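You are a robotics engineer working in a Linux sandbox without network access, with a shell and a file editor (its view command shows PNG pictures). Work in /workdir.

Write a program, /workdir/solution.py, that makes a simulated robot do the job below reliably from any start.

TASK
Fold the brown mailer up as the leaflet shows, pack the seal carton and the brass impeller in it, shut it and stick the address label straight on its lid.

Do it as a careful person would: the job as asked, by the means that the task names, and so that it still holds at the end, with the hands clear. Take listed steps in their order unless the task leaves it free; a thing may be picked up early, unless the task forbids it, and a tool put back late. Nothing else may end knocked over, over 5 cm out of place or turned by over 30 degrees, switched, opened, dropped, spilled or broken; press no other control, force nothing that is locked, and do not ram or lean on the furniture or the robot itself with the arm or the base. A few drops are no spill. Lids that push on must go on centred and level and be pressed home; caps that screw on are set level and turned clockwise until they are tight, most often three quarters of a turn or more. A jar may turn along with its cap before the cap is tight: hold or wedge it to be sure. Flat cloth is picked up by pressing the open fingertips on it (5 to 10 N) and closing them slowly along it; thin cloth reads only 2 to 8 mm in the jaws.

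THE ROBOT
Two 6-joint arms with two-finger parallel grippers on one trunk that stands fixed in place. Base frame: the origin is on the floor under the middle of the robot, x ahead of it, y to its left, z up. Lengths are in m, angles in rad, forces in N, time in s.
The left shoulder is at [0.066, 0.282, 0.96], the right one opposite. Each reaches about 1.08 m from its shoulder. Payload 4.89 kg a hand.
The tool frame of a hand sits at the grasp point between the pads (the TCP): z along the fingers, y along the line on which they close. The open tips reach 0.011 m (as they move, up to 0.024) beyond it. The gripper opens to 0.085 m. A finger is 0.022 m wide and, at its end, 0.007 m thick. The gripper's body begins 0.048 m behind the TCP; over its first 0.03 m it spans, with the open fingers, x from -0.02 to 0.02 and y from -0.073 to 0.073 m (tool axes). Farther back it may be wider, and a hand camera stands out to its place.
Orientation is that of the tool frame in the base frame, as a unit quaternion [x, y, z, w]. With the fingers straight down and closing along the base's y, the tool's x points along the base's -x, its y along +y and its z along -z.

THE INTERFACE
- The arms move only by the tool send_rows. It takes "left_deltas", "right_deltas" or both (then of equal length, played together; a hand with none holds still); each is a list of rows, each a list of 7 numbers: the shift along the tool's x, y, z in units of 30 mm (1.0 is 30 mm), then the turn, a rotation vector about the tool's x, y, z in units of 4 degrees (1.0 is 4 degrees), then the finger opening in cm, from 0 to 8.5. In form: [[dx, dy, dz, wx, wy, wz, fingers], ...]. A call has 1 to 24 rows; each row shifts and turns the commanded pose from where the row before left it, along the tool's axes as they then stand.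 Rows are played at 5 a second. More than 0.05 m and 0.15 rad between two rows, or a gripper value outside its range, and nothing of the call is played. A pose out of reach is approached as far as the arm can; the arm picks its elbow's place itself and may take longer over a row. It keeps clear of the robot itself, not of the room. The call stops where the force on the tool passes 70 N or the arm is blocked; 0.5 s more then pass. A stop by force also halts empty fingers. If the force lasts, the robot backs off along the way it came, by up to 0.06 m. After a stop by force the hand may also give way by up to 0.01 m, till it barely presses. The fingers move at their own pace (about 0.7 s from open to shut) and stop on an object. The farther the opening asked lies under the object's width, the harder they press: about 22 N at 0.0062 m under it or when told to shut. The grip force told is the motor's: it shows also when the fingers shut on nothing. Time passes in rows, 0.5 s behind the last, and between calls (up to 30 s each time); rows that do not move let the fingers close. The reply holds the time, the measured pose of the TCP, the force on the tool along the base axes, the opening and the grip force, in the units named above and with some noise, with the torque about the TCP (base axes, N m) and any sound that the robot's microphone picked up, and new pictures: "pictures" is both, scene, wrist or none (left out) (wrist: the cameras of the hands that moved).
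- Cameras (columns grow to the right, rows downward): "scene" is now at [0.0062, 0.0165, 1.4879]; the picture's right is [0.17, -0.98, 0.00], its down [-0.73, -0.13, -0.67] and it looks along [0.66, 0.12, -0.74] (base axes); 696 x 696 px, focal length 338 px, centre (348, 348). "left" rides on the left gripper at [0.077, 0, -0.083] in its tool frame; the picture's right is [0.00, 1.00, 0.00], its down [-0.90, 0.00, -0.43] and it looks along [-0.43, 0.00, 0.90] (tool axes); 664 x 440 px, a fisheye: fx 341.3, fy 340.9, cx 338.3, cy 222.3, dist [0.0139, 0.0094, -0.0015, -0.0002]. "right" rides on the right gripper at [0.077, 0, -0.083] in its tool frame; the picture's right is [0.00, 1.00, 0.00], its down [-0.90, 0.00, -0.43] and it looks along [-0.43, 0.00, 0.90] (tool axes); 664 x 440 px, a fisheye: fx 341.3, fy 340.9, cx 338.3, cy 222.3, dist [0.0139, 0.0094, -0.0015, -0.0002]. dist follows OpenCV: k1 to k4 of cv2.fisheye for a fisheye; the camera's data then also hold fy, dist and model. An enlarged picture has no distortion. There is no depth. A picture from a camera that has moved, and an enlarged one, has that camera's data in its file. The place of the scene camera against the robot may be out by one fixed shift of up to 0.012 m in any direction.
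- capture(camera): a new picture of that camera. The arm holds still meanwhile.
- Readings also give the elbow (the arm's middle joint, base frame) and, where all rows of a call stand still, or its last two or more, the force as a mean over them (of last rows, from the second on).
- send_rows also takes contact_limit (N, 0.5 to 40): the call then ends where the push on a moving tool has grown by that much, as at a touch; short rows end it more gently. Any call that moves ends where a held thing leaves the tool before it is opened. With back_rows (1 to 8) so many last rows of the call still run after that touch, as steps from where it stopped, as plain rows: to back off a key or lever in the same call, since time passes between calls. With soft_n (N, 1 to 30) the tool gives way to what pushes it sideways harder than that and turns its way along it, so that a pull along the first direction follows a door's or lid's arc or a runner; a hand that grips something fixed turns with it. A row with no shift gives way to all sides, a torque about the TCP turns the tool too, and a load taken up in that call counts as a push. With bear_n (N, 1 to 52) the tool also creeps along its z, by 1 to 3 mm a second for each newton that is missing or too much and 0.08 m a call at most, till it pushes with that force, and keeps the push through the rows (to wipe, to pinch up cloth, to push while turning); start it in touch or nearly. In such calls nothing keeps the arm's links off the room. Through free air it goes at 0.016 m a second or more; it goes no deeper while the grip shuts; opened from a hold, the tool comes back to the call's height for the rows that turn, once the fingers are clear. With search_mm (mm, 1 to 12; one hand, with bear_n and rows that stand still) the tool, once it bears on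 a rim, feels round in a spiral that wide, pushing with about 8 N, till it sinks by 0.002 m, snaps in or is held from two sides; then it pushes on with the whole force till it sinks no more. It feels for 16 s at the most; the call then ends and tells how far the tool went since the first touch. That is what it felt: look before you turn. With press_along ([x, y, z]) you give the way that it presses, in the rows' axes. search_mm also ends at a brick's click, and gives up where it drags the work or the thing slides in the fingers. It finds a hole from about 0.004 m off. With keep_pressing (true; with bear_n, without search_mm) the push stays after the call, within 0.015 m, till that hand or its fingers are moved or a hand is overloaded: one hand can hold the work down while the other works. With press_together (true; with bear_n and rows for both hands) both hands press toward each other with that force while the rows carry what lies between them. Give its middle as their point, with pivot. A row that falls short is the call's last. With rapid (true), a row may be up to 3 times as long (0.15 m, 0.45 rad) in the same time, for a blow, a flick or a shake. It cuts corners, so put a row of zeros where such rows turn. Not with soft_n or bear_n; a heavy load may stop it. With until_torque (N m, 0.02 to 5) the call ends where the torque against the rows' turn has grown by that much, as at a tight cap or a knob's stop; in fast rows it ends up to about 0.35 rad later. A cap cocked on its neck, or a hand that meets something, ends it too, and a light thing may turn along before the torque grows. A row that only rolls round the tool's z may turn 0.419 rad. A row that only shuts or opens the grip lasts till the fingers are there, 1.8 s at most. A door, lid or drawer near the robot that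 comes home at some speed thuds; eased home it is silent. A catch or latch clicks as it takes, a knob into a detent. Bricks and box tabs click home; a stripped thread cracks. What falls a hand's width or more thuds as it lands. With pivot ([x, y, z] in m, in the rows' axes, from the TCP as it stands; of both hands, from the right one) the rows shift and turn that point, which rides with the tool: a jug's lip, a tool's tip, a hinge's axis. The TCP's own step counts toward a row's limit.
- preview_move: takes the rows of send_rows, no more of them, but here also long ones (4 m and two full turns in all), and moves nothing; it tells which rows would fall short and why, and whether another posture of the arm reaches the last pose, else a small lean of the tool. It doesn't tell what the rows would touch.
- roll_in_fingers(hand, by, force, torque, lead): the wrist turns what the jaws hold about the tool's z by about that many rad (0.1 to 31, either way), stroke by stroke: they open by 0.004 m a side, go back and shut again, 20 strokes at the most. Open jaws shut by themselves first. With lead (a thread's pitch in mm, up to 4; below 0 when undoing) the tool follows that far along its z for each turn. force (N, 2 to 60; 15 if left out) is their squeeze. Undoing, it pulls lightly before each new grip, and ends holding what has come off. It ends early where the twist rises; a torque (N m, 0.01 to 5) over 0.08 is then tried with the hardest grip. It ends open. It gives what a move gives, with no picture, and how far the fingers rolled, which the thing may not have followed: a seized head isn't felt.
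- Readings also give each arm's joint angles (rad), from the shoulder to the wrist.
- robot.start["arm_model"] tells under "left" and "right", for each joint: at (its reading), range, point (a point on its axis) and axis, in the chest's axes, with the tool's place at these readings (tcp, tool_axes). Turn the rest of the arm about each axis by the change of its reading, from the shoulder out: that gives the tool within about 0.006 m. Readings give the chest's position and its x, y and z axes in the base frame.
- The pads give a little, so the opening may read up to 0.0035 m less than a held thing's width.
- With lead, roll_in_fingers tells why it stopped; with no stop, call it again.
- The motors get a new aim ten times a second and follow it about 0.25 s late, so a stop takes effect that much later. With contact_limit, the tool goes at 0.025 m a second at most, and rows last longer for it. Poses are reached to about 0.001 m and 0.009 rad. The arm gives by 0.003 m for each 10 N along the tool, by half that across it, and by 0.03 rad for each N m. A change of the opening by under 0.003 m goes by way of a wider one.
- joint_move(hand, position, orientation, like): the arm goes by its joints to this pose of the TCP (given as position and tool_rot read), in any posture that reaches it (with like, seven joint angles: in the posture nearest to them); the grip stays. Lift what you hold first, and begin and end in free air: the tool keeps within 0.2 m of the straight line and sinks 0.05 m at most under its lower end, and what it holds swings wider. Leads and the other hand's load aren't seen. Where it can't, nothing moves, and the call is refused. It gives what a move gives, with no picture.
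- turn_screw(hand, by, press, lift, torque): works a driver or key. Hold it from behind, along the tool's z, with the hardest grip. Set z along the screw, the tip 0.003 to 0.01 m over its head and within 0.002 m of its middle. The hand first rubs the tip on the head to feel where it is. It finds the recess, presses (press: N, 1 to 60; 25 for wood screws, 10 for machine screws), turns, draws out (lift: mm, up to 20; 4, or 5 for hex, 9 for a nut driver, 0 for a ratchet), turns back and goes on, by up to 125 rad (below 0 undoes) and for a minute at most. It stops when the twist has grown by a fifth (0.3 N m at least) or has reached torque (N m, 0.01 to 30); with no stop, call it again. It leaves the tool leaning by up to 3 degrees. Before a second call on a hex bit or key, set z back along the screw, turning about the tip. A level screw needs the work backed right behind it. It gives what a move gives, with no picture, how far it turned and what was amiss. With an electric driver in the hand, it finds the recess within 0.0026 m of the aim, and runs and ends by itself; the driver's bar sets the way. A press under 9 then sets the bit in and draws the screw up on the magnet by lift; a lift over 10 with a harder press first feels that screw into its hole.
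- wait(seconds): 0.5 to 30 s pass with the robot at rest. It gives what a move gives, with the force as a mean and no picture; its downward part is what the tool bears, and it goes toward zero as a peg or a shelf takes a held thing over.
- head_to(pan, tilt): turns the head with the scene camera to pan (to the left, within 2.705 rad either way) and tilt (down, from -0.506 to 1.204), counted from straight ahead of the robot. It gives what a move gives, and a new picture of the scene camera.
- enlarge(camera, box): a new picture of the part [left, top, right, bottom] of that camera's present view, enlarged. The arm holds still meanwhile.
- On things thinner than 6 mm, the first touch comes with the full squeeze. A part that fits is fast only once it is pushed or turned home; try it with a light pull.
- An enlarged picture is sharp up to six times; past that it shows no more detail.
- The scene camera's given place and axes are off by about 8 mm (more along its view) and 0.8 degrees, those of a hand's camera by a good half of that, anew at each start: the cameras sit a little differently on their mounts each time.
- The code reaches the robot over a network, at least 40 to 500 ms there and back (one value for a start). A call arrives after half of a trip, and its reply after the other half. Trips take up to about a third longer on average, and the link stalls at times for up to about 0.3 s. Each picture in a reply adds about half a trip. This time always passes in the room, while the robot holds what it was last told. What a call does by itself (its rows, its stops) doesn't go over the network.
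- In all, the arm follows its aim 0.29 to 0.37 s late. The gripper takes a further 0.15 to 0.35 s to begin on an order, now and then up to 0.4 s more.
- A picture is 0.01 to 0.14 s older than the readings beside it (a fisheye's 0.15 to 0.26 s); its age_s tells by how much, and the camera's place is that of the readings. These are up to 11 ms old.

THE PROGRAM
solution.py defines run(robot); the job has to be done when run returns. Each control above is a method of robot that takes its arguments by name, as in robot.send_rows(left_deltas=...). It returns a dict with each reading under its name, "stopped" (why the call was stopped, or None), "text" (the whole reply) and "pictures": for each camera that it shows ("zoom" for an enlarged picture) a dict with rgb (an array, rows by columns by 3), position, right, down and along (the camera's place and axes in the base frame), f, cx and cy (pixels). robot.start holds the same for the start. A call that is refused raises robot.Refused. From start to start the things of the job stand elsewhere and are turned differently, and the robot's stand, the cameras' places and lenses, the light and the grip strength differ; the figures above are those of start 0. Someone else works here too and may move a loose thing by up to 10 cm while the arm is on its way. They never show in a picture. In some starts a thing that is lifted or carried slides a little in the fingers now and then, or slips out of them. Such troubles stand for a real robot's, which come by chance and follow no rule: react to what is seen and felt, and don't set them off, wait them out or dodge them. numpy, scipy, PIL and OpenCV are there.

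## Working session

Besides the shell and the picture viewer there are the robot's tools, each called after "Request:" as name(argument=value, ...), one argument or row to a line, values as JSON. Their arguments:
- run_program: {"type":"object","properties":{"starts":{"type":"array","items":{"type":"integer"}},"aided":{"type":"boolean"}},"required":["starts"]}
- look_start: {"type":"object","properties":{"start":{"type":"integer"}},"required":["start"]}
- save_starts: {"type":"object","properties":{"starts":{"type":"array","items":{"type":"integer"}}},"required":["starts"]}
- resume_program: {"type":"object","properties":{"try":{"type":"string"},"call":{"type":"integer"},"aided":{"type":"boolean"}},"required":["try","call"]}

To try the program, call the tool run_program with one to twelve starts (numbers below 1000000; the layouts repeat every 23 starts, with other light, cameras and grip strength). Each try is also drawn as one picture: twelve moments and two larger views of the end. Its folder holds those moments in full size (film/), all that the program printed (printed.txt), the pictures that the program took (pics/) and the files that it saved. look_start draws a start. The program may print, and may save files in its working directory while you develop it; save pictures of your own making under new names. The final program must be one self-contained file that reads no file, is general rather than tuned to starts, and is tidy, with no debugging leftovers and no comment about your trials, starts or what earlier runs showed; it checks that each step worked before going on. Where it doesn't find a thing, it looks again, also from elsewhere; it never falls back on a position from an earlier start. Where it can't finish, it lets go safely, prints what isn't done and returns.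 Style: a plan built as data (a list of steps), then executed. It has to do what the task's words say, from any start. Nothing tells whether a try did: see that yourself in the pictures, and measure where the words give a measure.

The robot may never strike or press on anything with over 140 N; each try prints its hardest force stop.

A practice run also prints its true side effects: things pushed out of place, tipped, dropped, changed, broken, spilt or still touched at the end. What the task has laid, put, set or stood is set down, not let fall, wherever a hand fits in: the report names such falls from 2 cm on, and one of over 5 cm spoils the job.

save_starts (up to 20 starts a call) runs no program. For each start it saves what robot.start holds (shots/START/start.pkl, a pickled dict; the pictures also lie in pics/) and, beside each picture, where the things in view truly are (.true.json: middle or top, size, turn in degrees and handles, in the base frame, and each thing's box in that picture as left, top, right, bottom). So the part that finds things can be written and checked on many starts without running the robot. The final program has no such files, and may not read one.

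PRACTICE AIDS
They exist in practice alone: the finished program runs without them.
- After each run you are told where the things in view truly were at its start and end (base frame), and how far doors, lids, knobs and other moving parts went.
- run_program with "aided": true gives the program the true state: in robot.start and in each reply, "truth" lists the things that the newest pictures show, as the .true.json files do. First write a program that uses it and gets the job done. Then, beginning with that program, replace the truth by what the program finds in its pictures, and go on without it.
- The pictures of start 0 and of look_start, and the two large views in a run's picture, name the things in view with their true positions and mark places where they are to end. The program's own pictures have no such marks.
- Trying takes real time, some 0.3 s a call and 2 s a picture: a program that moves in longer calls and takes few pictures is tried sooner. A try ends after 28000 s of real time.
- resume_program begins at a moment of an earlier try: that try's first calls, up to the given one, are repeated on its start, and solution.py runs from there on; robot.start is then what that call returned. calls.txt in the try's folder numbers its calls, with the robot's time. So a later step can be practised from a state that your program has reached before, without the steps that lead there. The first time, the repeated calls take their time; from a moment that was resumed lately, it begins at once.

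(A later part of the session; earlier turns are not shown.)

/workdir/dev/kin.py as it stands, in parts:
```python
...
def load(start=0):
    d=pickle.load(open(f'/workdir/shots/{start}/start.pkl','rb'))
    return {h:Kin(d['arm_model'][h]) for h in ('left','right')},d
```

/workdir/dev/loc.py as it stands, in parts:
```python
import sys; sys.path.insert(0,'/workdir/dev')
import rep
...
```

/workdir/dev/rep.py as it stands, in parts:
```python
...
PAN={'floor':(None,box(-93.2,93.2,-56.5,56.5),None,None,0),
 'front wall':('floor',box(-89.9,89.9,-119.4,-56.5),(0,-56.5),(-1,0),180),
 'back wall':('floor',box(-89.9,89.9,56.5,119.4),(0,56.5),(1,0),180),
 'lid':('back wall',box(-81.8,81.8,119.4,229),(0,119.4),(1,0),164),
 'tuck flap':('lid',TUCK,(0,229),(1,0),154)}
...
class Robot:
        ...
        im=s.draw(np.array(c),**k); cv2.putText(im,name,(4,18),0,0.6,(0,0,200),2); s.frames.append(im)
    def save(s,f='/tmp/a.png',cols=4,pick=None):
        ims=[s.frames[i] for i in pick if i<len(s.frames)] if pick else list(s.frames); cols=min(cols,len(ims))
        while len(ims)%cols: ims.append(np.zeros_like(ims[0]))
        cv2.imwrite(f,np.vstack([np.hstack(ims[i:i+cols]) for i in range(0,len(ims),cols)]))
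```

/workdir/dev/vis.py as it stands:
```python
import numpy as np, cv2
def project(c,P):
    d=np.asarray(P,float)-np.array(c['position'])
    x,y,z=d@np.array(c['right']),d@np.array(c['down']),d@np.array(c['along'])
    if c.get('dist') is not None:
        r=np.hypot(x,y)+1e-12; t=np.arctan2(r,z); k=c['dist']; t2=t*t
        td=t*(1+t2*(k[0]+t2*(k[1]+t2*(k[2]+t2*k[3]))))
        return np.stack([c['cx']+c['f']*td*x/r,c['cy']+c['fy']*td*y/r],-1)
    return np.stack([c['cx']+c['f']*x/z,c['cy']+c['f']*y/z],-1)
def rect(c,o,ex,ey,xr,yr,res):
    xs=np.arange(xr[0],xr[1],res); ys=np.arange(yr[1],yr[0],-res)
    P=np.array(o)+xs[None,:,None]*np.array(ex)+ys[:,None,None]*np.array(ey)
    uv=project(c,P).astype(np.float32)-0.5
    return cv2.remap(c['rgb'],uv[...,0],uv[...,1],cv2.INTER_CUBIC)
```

View /workdir/start0/pics/000_scene.png

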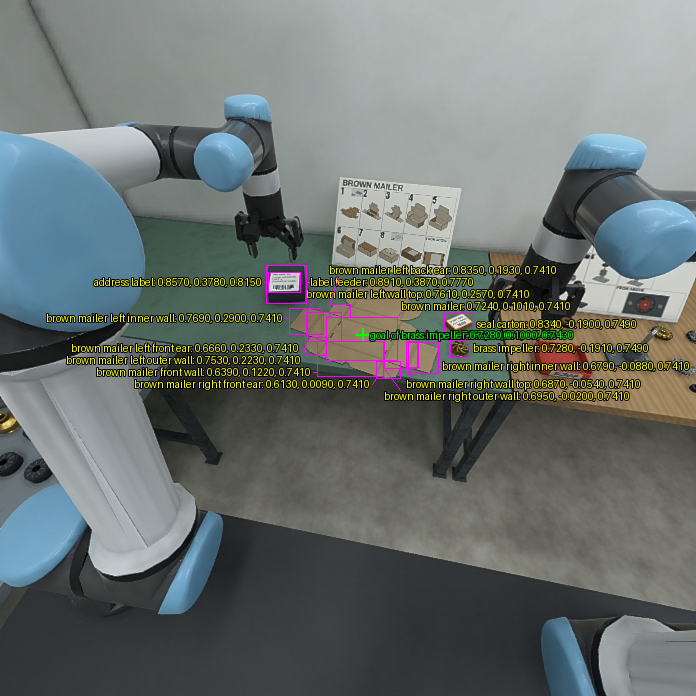

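```bash
cd /workdir; ls shots/0 shots/0/pics; python3 - <<'E'
import pickle,json,glob,numpy as np
d=pickle.load(open('shots/0/start.pkl','rb'))
np.set_printoptions(precision=4,suppress=True,linewidth=200)
for h in ('left','right'):
    m=d['arm_model'][h]
    for k in m: print(h,k,np.array(m[k]).tolist())
print([k for k in d])
t=json.load(open(glob.glob('shots/0/pics/*scene.true.json')[0]))
print(json.dumps(t)[:2500])
E
grep -n -i -A3 "block\|meet" runs/014_start0/printed.txt | head -30; cat runs/014_start0/calls.txt | head -12 | cut -c1-250
```

```text
shots/0:
pics
start.pkl

shots/0/pics:
000_left.json
000_left.png
000_left.true.json
000_right.json
000_right.png
000_right.true.json
000_scene.json
000_scene.png
000_scene.true.json
left at [-0.04136, 0.26058, 0.0, 1.51739, 1.77832, 1.5708, -0.04189]
left range [[-2.96706, 2.96706], [-1.65806, 1.95477], [0.0, 0.0], [0.03491, 2.86234], [-1.15192, 4.76475], [-2.96706, 2.96706], [-3.05433, 3.05433]]
left point [[0.06, 0.42, 0.0], [0.0657, 0.2821, 0.0], [0.0657, 0.2821, 0.0], [0.1697, 0.4175, 0.4106], [0.553, 0.4334, 0.33], [0.5583, 0.3065, 0.33], [0.6582, 0.3106, 0.23]]
left axis [[0.0, 0.0, -1.0], [-0.0413, 0.9991, 0.0], [0.0, 0.0, 0.0], [-0.0413, 0.9991, 0.0], [0.0413, -0.9991, 0.0], [0.9991, 0.0413, 0.0001], [-0.0001, 0.0, 1.0]]
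left slides [False, False, False, False, False, False, False]
left tcp [0.6582, 0.3106, 0.0879]
left tool_axes [[-1.0, 0.0007, -0.0001], [0.0007, 1.0, 0.0], [0.0001, 0.0, -1.0]]
right at [0.15307, 0.00454, 0.0, 1.78844, 1.79298, 1.57045, 0.15359]
right range [[-2.96706, 2.96706], [-1.65806, 1.95477], [0.0, 0.0], [0.03491, 2.86234], [-1.15192, 4.76475], [-2.96706, 2.96706], [-3.05433, 3.05433]]
right point [[0.06, -0.42, 0.0], [0.039, -0.2836, 0.0], [0.039, -0.2836, 0.0], [0.0608, -0.4128, 0.425], [0.4387, -0.3545, 0.3387], [0.4193, -0.2289, 0.3387], [0.5182, -0.2137, 0.2387]]
right axis [[0.0, 0.0, 1.0], [-0.1526, 0.9883, 0.0], [0.0, 0.0, 0.0], [-0.1526, 0.9883, 0.0], [0.1526, -0.9883, 0.0], [-0.9883, -0.1526, -0.0002], [0.0002, 0.0003, -1.0]]
right slides [False, False, False, False, False, False, False]
right tcp [0.5182, -0.2136, 0.0966]
right tool_axes [[-1.0, 0.0005, -0.0002], [0.0005, 1.0, 0.0003], [0.0002, 0.0003, -1.0]]
['stopped', 'text', 'time_s', 'left_position', 'left_tool_rot', 'left_contact_force', 'left_moment', 'left_finger_gap', 'left_gripper_force', 'left_joint angles', 'left_elbow', 'right_position', 'right_tool_rot', 'right_contact_force', 'right_moment', 'right_finger_gap', 'right_gripper_force', 'right_joint angles', 'right_elbow', 'chest position', 'chest axes', 'head pan, tilt', 'pictures', 'arm_model']
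{"time_s": 0.0, "things": [{"name": "brown mailer", "centre": [0.724, 0.101, 0.741], "size": [0.186, 0.113, 0.003], "yaw": -103.0, "tilt": 0, "foot_top_z": [0.74, 0.743], "box": [326, 317, 397, 360]}, {"name": "seal carton", "centre": [0.834, -0.19, 0.749], "size": [0.072, 0.048, 0.019], "yaw": -50.0, "tilt": 0, "foot_top_z": [0.74, 0.759], "box": [444, 313, 473, 334]}, {"name": "brown mailer inside", "top": [0.728, 0.1, 0.743], "size": [0.142, 0.086], "yaw": -103.0}, {"name": "brass impeller", "centre": [0.728, -0.191, 0.749], "size": [0.052, 0.052, 0.018], "yaw": 21.0, "tilt": 0, "foot_top_z": [0.74, 0.757], "box": [450, 340, 469, 357]}, {"name": "address label", "centre": [0.857, 0.378, 0.815], "size": [0.095, 0.095, 0.0], "yaw": -76.0, "tilt": 0, "foot_top_z": [0.814, 0.816], "box": [268, 272, 300, 292]}, {"name": "brown mailer left front ear", "centre": [0.666, 0.233, 0.741], "handles": [[0.675, 0.251, 0.741]], "moves": "turns", "axis": [0.97, -0.23, 0.0], "pivot": [0.659, 0.209, 0.741], "now": -0.0, "shut_open": [90.0, 0.0], "box": [305, 337, 326, 355]}, {"name": "brown mailer left inner wall", "centre": [0.769, 0.29, 0.741], "handles": [[0.774, 0.313, 0.741]], "moves": "turns", "axis": [0.97, -0.23, 0.0], "pivot": [0.762, 0.26, 0.741], "now": 0.0, "shut_open": [90.0, 0.0], "box": [289, 308, 321, 334]}, {"name": "brown mailer left wall top", "centre": [0.761, 0.257, 0.741], "moves": "turns", "axis": [0.97, -0.23, 0.0], "pivot": [0.76, 0.253, 0.741], "now": 0.0, "shut_open": [90.0, 0.0], "box": [306, 312, 323, 334]}, {"name": "brown mailer left outer wall", "centre": [0.753, 0.223, 0.741], "moves": "turns", "axis": [0.97, -0.23, 0.0], "pivot": [0.746, 0.192, 0.741], "now": -0.0, "shut_open": [90.0, 0.0], "box": [307, 312, 341, 341]}, {"name": "brown mailer front wall",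 "centre": [0.639, 0.122, 0.741], "moves": "turns", "axis": [0.23, 0.97, 0.0], "pivot": [0.669, 0.114, 0.741], "now": 0.0, "shut_open": [90.0, 0.0], "box": [317, 341, 383, 376]}, {"name": "label feeder", "centre": [0.891, 0.387, 0.777], "size": [0.12, 0.118, 0.075], "yaw": -76.0, "tilt": 0, "foot_top_z": [0.74, 0.815], "box": [266, 265, 306, 303]}, {"name": "brown mailer left back ear", "centre": [0.835, 0.193, 0.741], "handles": [[0.836, 0.213, 0.741]], "moves": "turns", "axis": [0.97, -0.23, 0.0], "pivot": [0.831, 0.168, 0.741], "now": 0.0, "shut_open": [90.0, 0.0], "box": [329, 304, 350, 317]}, {"name": "brown mailer right inner wall", "centre": [0.679, -0.088, 0.741], "handles": [[0.
1:  !! right hand out of reach, approached as far as the arm can: row 14 (row 14: the arm would meet the other arm; short by 0.019 m and 0.0 rad)
2-  SHORT left [-46.1  35.3  40. ] [-45.  35.  10.]
3-  SHORT right [ -43.8 -138.7   65.3] [ -44. -135.   20.]
4:  !! left hand out of reach, approached as far as the arm can: row 1 (row 1: the arm would meet the robot's body; short by 0.0 m and 0.0 rad)
5:  !! left hand out of reach, approached as far as the arm can: row 1 (row 1: the arm would meet the robot's body; short by 0.0 m and 0.0 rad)
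6:  !! left hand out of reach, approached as far as the arm can: row 1 (row 1: the arm would meet the robot's body; short by 0.0 m and 0.0 rad)
7:  !! left hand out of reach, approached as far as the arm can: row 1 (row 1: the arm would meet the robot's body; short by 0.0 m and 0.0 rad)
8:  !! left hand out of reach, approached as far as the arm can: row 1 (row 1: the arm would meet the robot's body; short by 0.0 m and 0.0 rad)
9-no force [-42.1  35.2  24.2] [-0.6  0.4  0.8]
10- t=8 L[-42.1  35.2  24.2] F[-0.6  0.4  0.8] R[ -43.7 -138.6   65.5] F[ 0.4 -0.1  0.1] 
11:  !! right hand out of reach, approached as far as the arm can: row 1 (row 1: the arm would meet the other arm; short by 0.004 m and 0.0 rad) | stops so far: 1 | stopped in row 2 (left hand): the arm was blocked (arm near the other arm); the commanded pose is now the measured one
12:  !! right hand out of reach, approached as far as the arm can: row 1 (row 1: the arm would meet the other arm; short by 0.022 m and 0.0 rad) | stops so far: 2 | stopped in row 1 (left hand): the arm was blocked (arm near the other arm); the commanded pose is now the measured one
13:  !! right hand out of reach, approached as far as the arm can: row 1 (row 1: the arm would meet the other arm; short by 0.005 m and 0.0 rad) | stops so far: 3 | stopped in row 1 (left hand): the arm was blocked (arm near the other arm); the commanded pose is now the measured one
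14:  !! right hand out of reach, approached as far as the arm can: row 1 (row 1: the arm would meet the other arm; short by 0.011 m and 0.0 rad) | stops so far: 4 | stopped in row 1 (left hand): the arm was blocked (forearm on the other arm); the commanded pose is now the measured one
15:  !! right hand out of reach, approached as far as the arm can: row 1 (row 1: the arm would meet the other arm; short by 0.011 m and 0.0 rad) | stops so far: 5 | stopped in row 1 (left hand): the arm was blocked (arm near the other arm); the commanded pose is now the measured one
16-ready t=12 R[ -44.1 -137.9   62.8] F[-0.5 -0.5 -0.2] stopped in row 1 (left hand): 
17:  !! right hand out of reach, approached as far as the arm can: row 1 (row 1: the arm would meet the robot's body; short by 0.0 m and 0.0 rad) | stops so far: 5
18:  !! right hand out of reach, approached as far as the arm can: row 1 (row 1: the arm would meet the robot's body; short by 0.0 m and 0.0 rad) | stops so far: 5
19:  !! stops so far: 6 | stopped in row 1 (left hand): the arm was blocked (forearm on the other arm); the commanded pose is now the measured one
20:  !! right hand out of reach, approached as far as the arm can: row 1 (row 1: the arm would meet the robot's body; short by 0.0 m and 0.0 rad) | stops so far: 6
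21:  !! right hand out of reach, approached as far as the arm can: row 1 (row 1: the arm would meet the robot's body; short by 0.0 m and 0.0 rad) | stops so far: 6
22-no force [ -44.9 -132.3   62.2] [ 0.5 -2.3 -1.6]
23-edge t=16 R[ -44.9 -132.3   62.2] F[ 0.5 -2.3 -1.6] 
24:  !! stops so far: 7 | stopped in row 1 (left hand): the arm was blocked (forearm on the other arm); the commanded pose is now the measured one
25-lifted t=17 R[ -44.9 -132.    62.4] F[ 0.5  0.  -0.5] stopped in row 1 (left hand): 
26:  !! right hand out of reach, approached as far as the arm can: row 2 (row 2: the arm would meet the other arm; short by 0.021 m and 0.017 rad) | stops so far: 8 | stopped in row 2 (left hand): the arm was blocked (arm near the other arm); the commanded pose is now the measured one
27:  !! right hand out of reach, approached as far as the arm can: row 2 (row 2: the arm would meet the other arm; short by 0.028 m and 0.017 rad) | the right wrist leant on something, up to 13 N | stops so far: 8
28-  SHORT right [ -43.6 -133.1   28.7] [ -44.  -133.4    0. ]
29:  !! right hand out of reach, approached as far as the arm can: row 1 (row 1: the arm would meet the other arm; short by 0.026 m and 0.0 rad) | the right wrist leant on something, up to 6 N | stops so far: 9 | stopped in row 1 (left hand): the arm was blocked (forearm on the other arm); the commanded pos
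30:  !! right hand out of reach, approached as far as the arm can: row 1 (row 1: the arm would meet the other arm; short by 0.028 m and 0.017 rad) | the right wrist leant on something, up to 8 N | stops so far: 9
1 3.6 s send_rows
2 4.5 s send_rows
3 5.4 s send_rows
4 6.4 s send_rows
5 7.3 s send_rows
6 8.2 s send_rows
7 9.3 s send_rows
8 9.9 s send_rows
9 10.5 s send_rows
10 11.2 s send_rows
11 11.9 s send_rows
12 12.8 s send_rows
```

```bash
cd /workdir; cat > dev/lay.py <<'E'
import json,glob,sys,numpy as np,cv2,pickle
sys.path.insert(0,'/workdir/dev')
from rep import PAN
from vis import *
def things(s):
    out={}
    for f in glob.glob(f'/workdir/shots/{s}/pics/000_*.true.json'):
        for t in json.load(open(f))['things']: out[t['name']]=t
    return out
def R2(a): a=np.radians(a); return np.array([[np.cos(a),-np.sin(a)],[np.sin(a),np.cos(a)]])
if __name__=='__main__':
    ims=[]
    for s in range(20):
        d=pickle.load(open(f'/workdir/shots/{s}/start.pkl','rb')); c=d['pictures']['scene']
        im=rect(c,(0,0,0.74),(0,-1,0),(1,0,0),(-0.6,0.48),(0.45,1.25),0.003)[:,:,::-1].copy()
        px=lambda P:np.c_[(0.6-P[:,1])/0.003,(1.25-P[:,0])/0.003].round().astype(np.int32)
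        T=things(s); m=T['brown mailer']
        for n in PAN: cv2.polylines(im,[px(np.array(PAN[n][1])/1e3@R2(m['yaw']).T+m['centre'][:2])],True,(0,255,255),1)
        for n in ('seal carton','brass impeller','label feeder','address label'):
            t=T[n]; P=np.array([(-1,-1),(1,-1),(1,1),(-1,1)])*np.array(t['size'][:2])/2
            cv2.polylines(im,[px(P@R2(t['yaw']).T+t['centre'][:2])],True,(255,0,255),1)
        cv2.putText(im,str(s),(3,18),0,0.7,(0,0,255),2); ims.append(im)
        print(s,*[(n[:8],T[n]['centre'][:2],T[n]['yaw']) for n in ('brown mailer','seal carton','brass impeller','label feeder')])
    cv2.imwrite('/tmp/a.png',np.vstack([np.hstack(ims[i:i+4]) for i in range(0,20,4)]))
E
python3 dev/lay.py
```

```text
0 ('brown ma', [0.724, 0.101], -103.0) ('seal car', [0.834, -0.19], -50.0) ('brass im', [0.728, -0.191], 21.0) ('label fe', [0.891, 0.387], -76.0)
1 ('brown ma', [0.743, 0.005], -83.0) ('seal car', [0.834, -0.328], -110.0) ('brass im', [0.967, -0.136], 139.0) ('label fe', [0.723, 0.353], -89.0)Traceback (most recent call last):
  File "/workdir/dev/lay.py", line 20, in <module>
    t=T[n]; P=np.array([(-1,-1),(1,-1),(1,1),(-1,1)])*np.array(t['size'][:2])/2
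      ~^^^
KeyError: 'label feeder'
```

View /tmp/a.png

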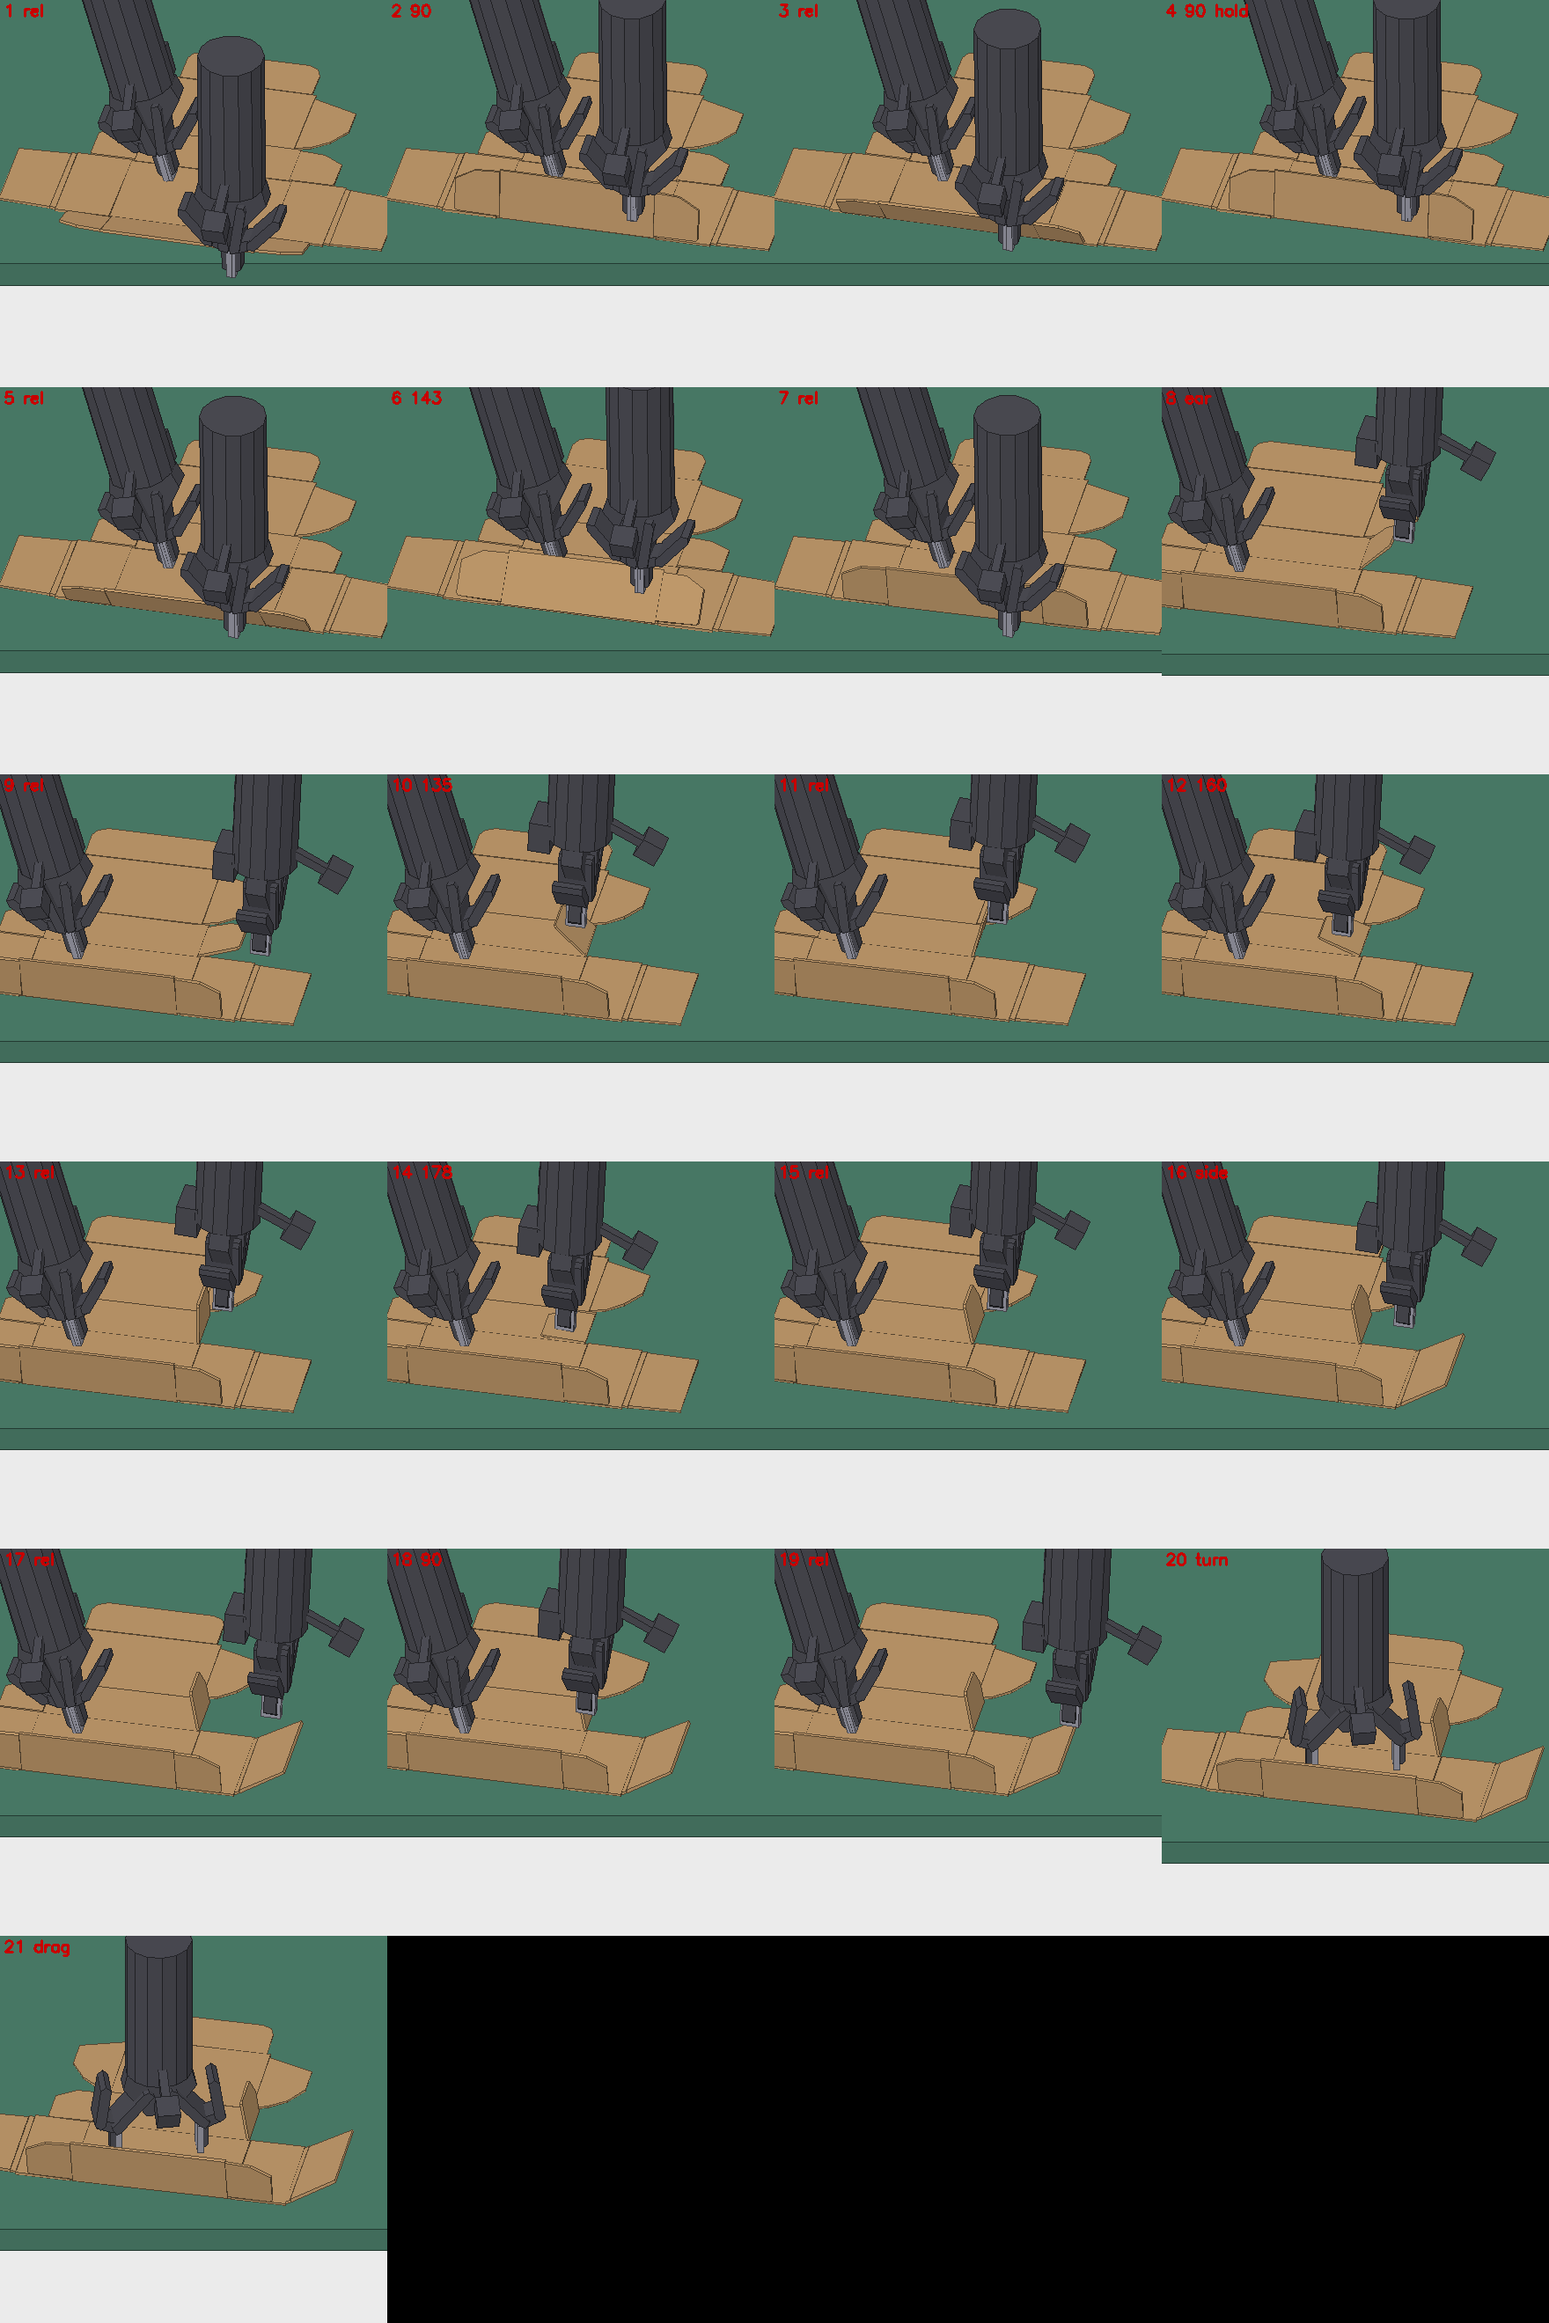

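```bash
cd /workdir; sed -i "s/            t=T\[n\]; P=/            if n not in T: continue\n            t=T[n]; P=/; s/'brass impeller','label feeder')\])/'brass impeller','label feeder') if n in T])/" dev/lay.py; python3 dev/lay.py
```

```text
0 ('brown ma', [0.724, 0.101], -103.0) ('seal car', [0.834, -0.19], -50.0) ('brass im', [0.728, -0.191], 21.0) ('label fe', [0.891, 0.387], -76.0)
1 ('brown ma', [0.743, 0.005], -83.0) ('seal car', [0.834, -0.328], -110.0) ('brass im', [0.967, -0.136], 139.0) ('label fe', [0.723, 0.353], -89.0)
2 ('brown ma', [0.758, 0.015], -73.0) ('seal car', [0.905, -0.262], -24.0) ('brass im', [0.919, -0.128], 53.0)
3 ('brown ma', [0.81, 0.042], 32.0) ('seal car', [0.847, -0.25], 97.0) ('brass im', [0.933, -0.304], -60.0)
4 ('brown ma', [0.745, 0.057], -92.0) ('seal car', [0.825, -0.208], -134.0) ('brass im', [0.919, -0.165], 149.0) ('label fe', [0.798, 0.407], -110.0)
5 ('brown ma', [0.69, 0.036], -89.0) ('seal car', [0.965, -0.21], -89.0) ('brass im', [0.783, -0.242], 85.0) ('label fe', [0.922, 0.284], -57.0)
6 ('brown ma', [0.746, 0.055], -87.0) ('seal car', [0.942, -0.162], -74.0) ('brass im', [0.843, -0.25], -80.0)
7 ('brown ma', [0.718, 0.066], -94.0) ('seal car', [0.766, -0.3], 39.0) ('brass im', [0.911, -0.233], 105.0)
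8 ('brown ma', [0.759, -0.02], -110.0) ('seal car', [0.713, -0.35], -28.0) ('brass im', [0.877, -0.265], -136.0)
9 ('brown ma', [0.729, 0.074], -101.0) ('seal car', [0.762, -0.312], -167.0) ('brass im', [0.876, -0.177], 13.0) ('label fe', [0.892, 0.349], -105.0)
10 ('brown ma', [0.782, 0.18], -55.0) ('seal car', [0.758, -0.165], 72.0) ('brass im', [0.938, -0.155], -57.0) ('label fe', [0.783, 0.487], -100.0)
11 ('brown ma', [0.725, 0.133], -55.0) ('seal car', [0.802, -0.185], 27.0) ('brass im', [0.66, -0.09], 131.0) ('label fe', [0.858, 0.487], -95.0)
12 ('brown ma', [0.741, -0.012], -84.0) ('seal car', [0.832, -0.349], -5.0) ('brass im', [0.912, -0.222], 125.0)
13 ('brown ma', [0.827, 0.164], 139.0) ('seal car', [0.842, -0.196], 149.0) ('brass im', [0.948, -0.096], 114.0) ('label fe', [0.931, 0.45], -68.0)
14 ('brown ma', [0.763, 0.099], -108.0) ('seal car', [0.73, -0.261], 135.0) ('brass im', [0.88, -0.184], -67.0) ('label fe', [0.805, 0.454], -66.0)
15 ('brown ma', [0.867, -0.032], 124.0) ('seal car', [0.655, -0.312], 140.0) ('brass im', [0.822, -0.3], -78.0)
16 ('brown ma', [0.796, 0.183], -87.0) ('seal car', [0.688, -0.203], 128.0) ('brass im', [0.876, -0.124], 170.0)
17 ('brown ma', [0.731, 0.057], -77.0) ('seal car', [0.959, -0.168], -59.0) ('brass im', [0.749, -0.253], -168.0)
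18 ('brown ma', [0.758, 0.025], -73.0) ('seal car', [0.719, -0.257], 97.0) ('brass im', [0.966, -0.206], 147.0)
19 ('brown ma', [0.742, 0.029], -86.0) ('seal car', [0.746, -0.303], 97.0) ('brass im', [0.874, -0.303], 55.0)
```

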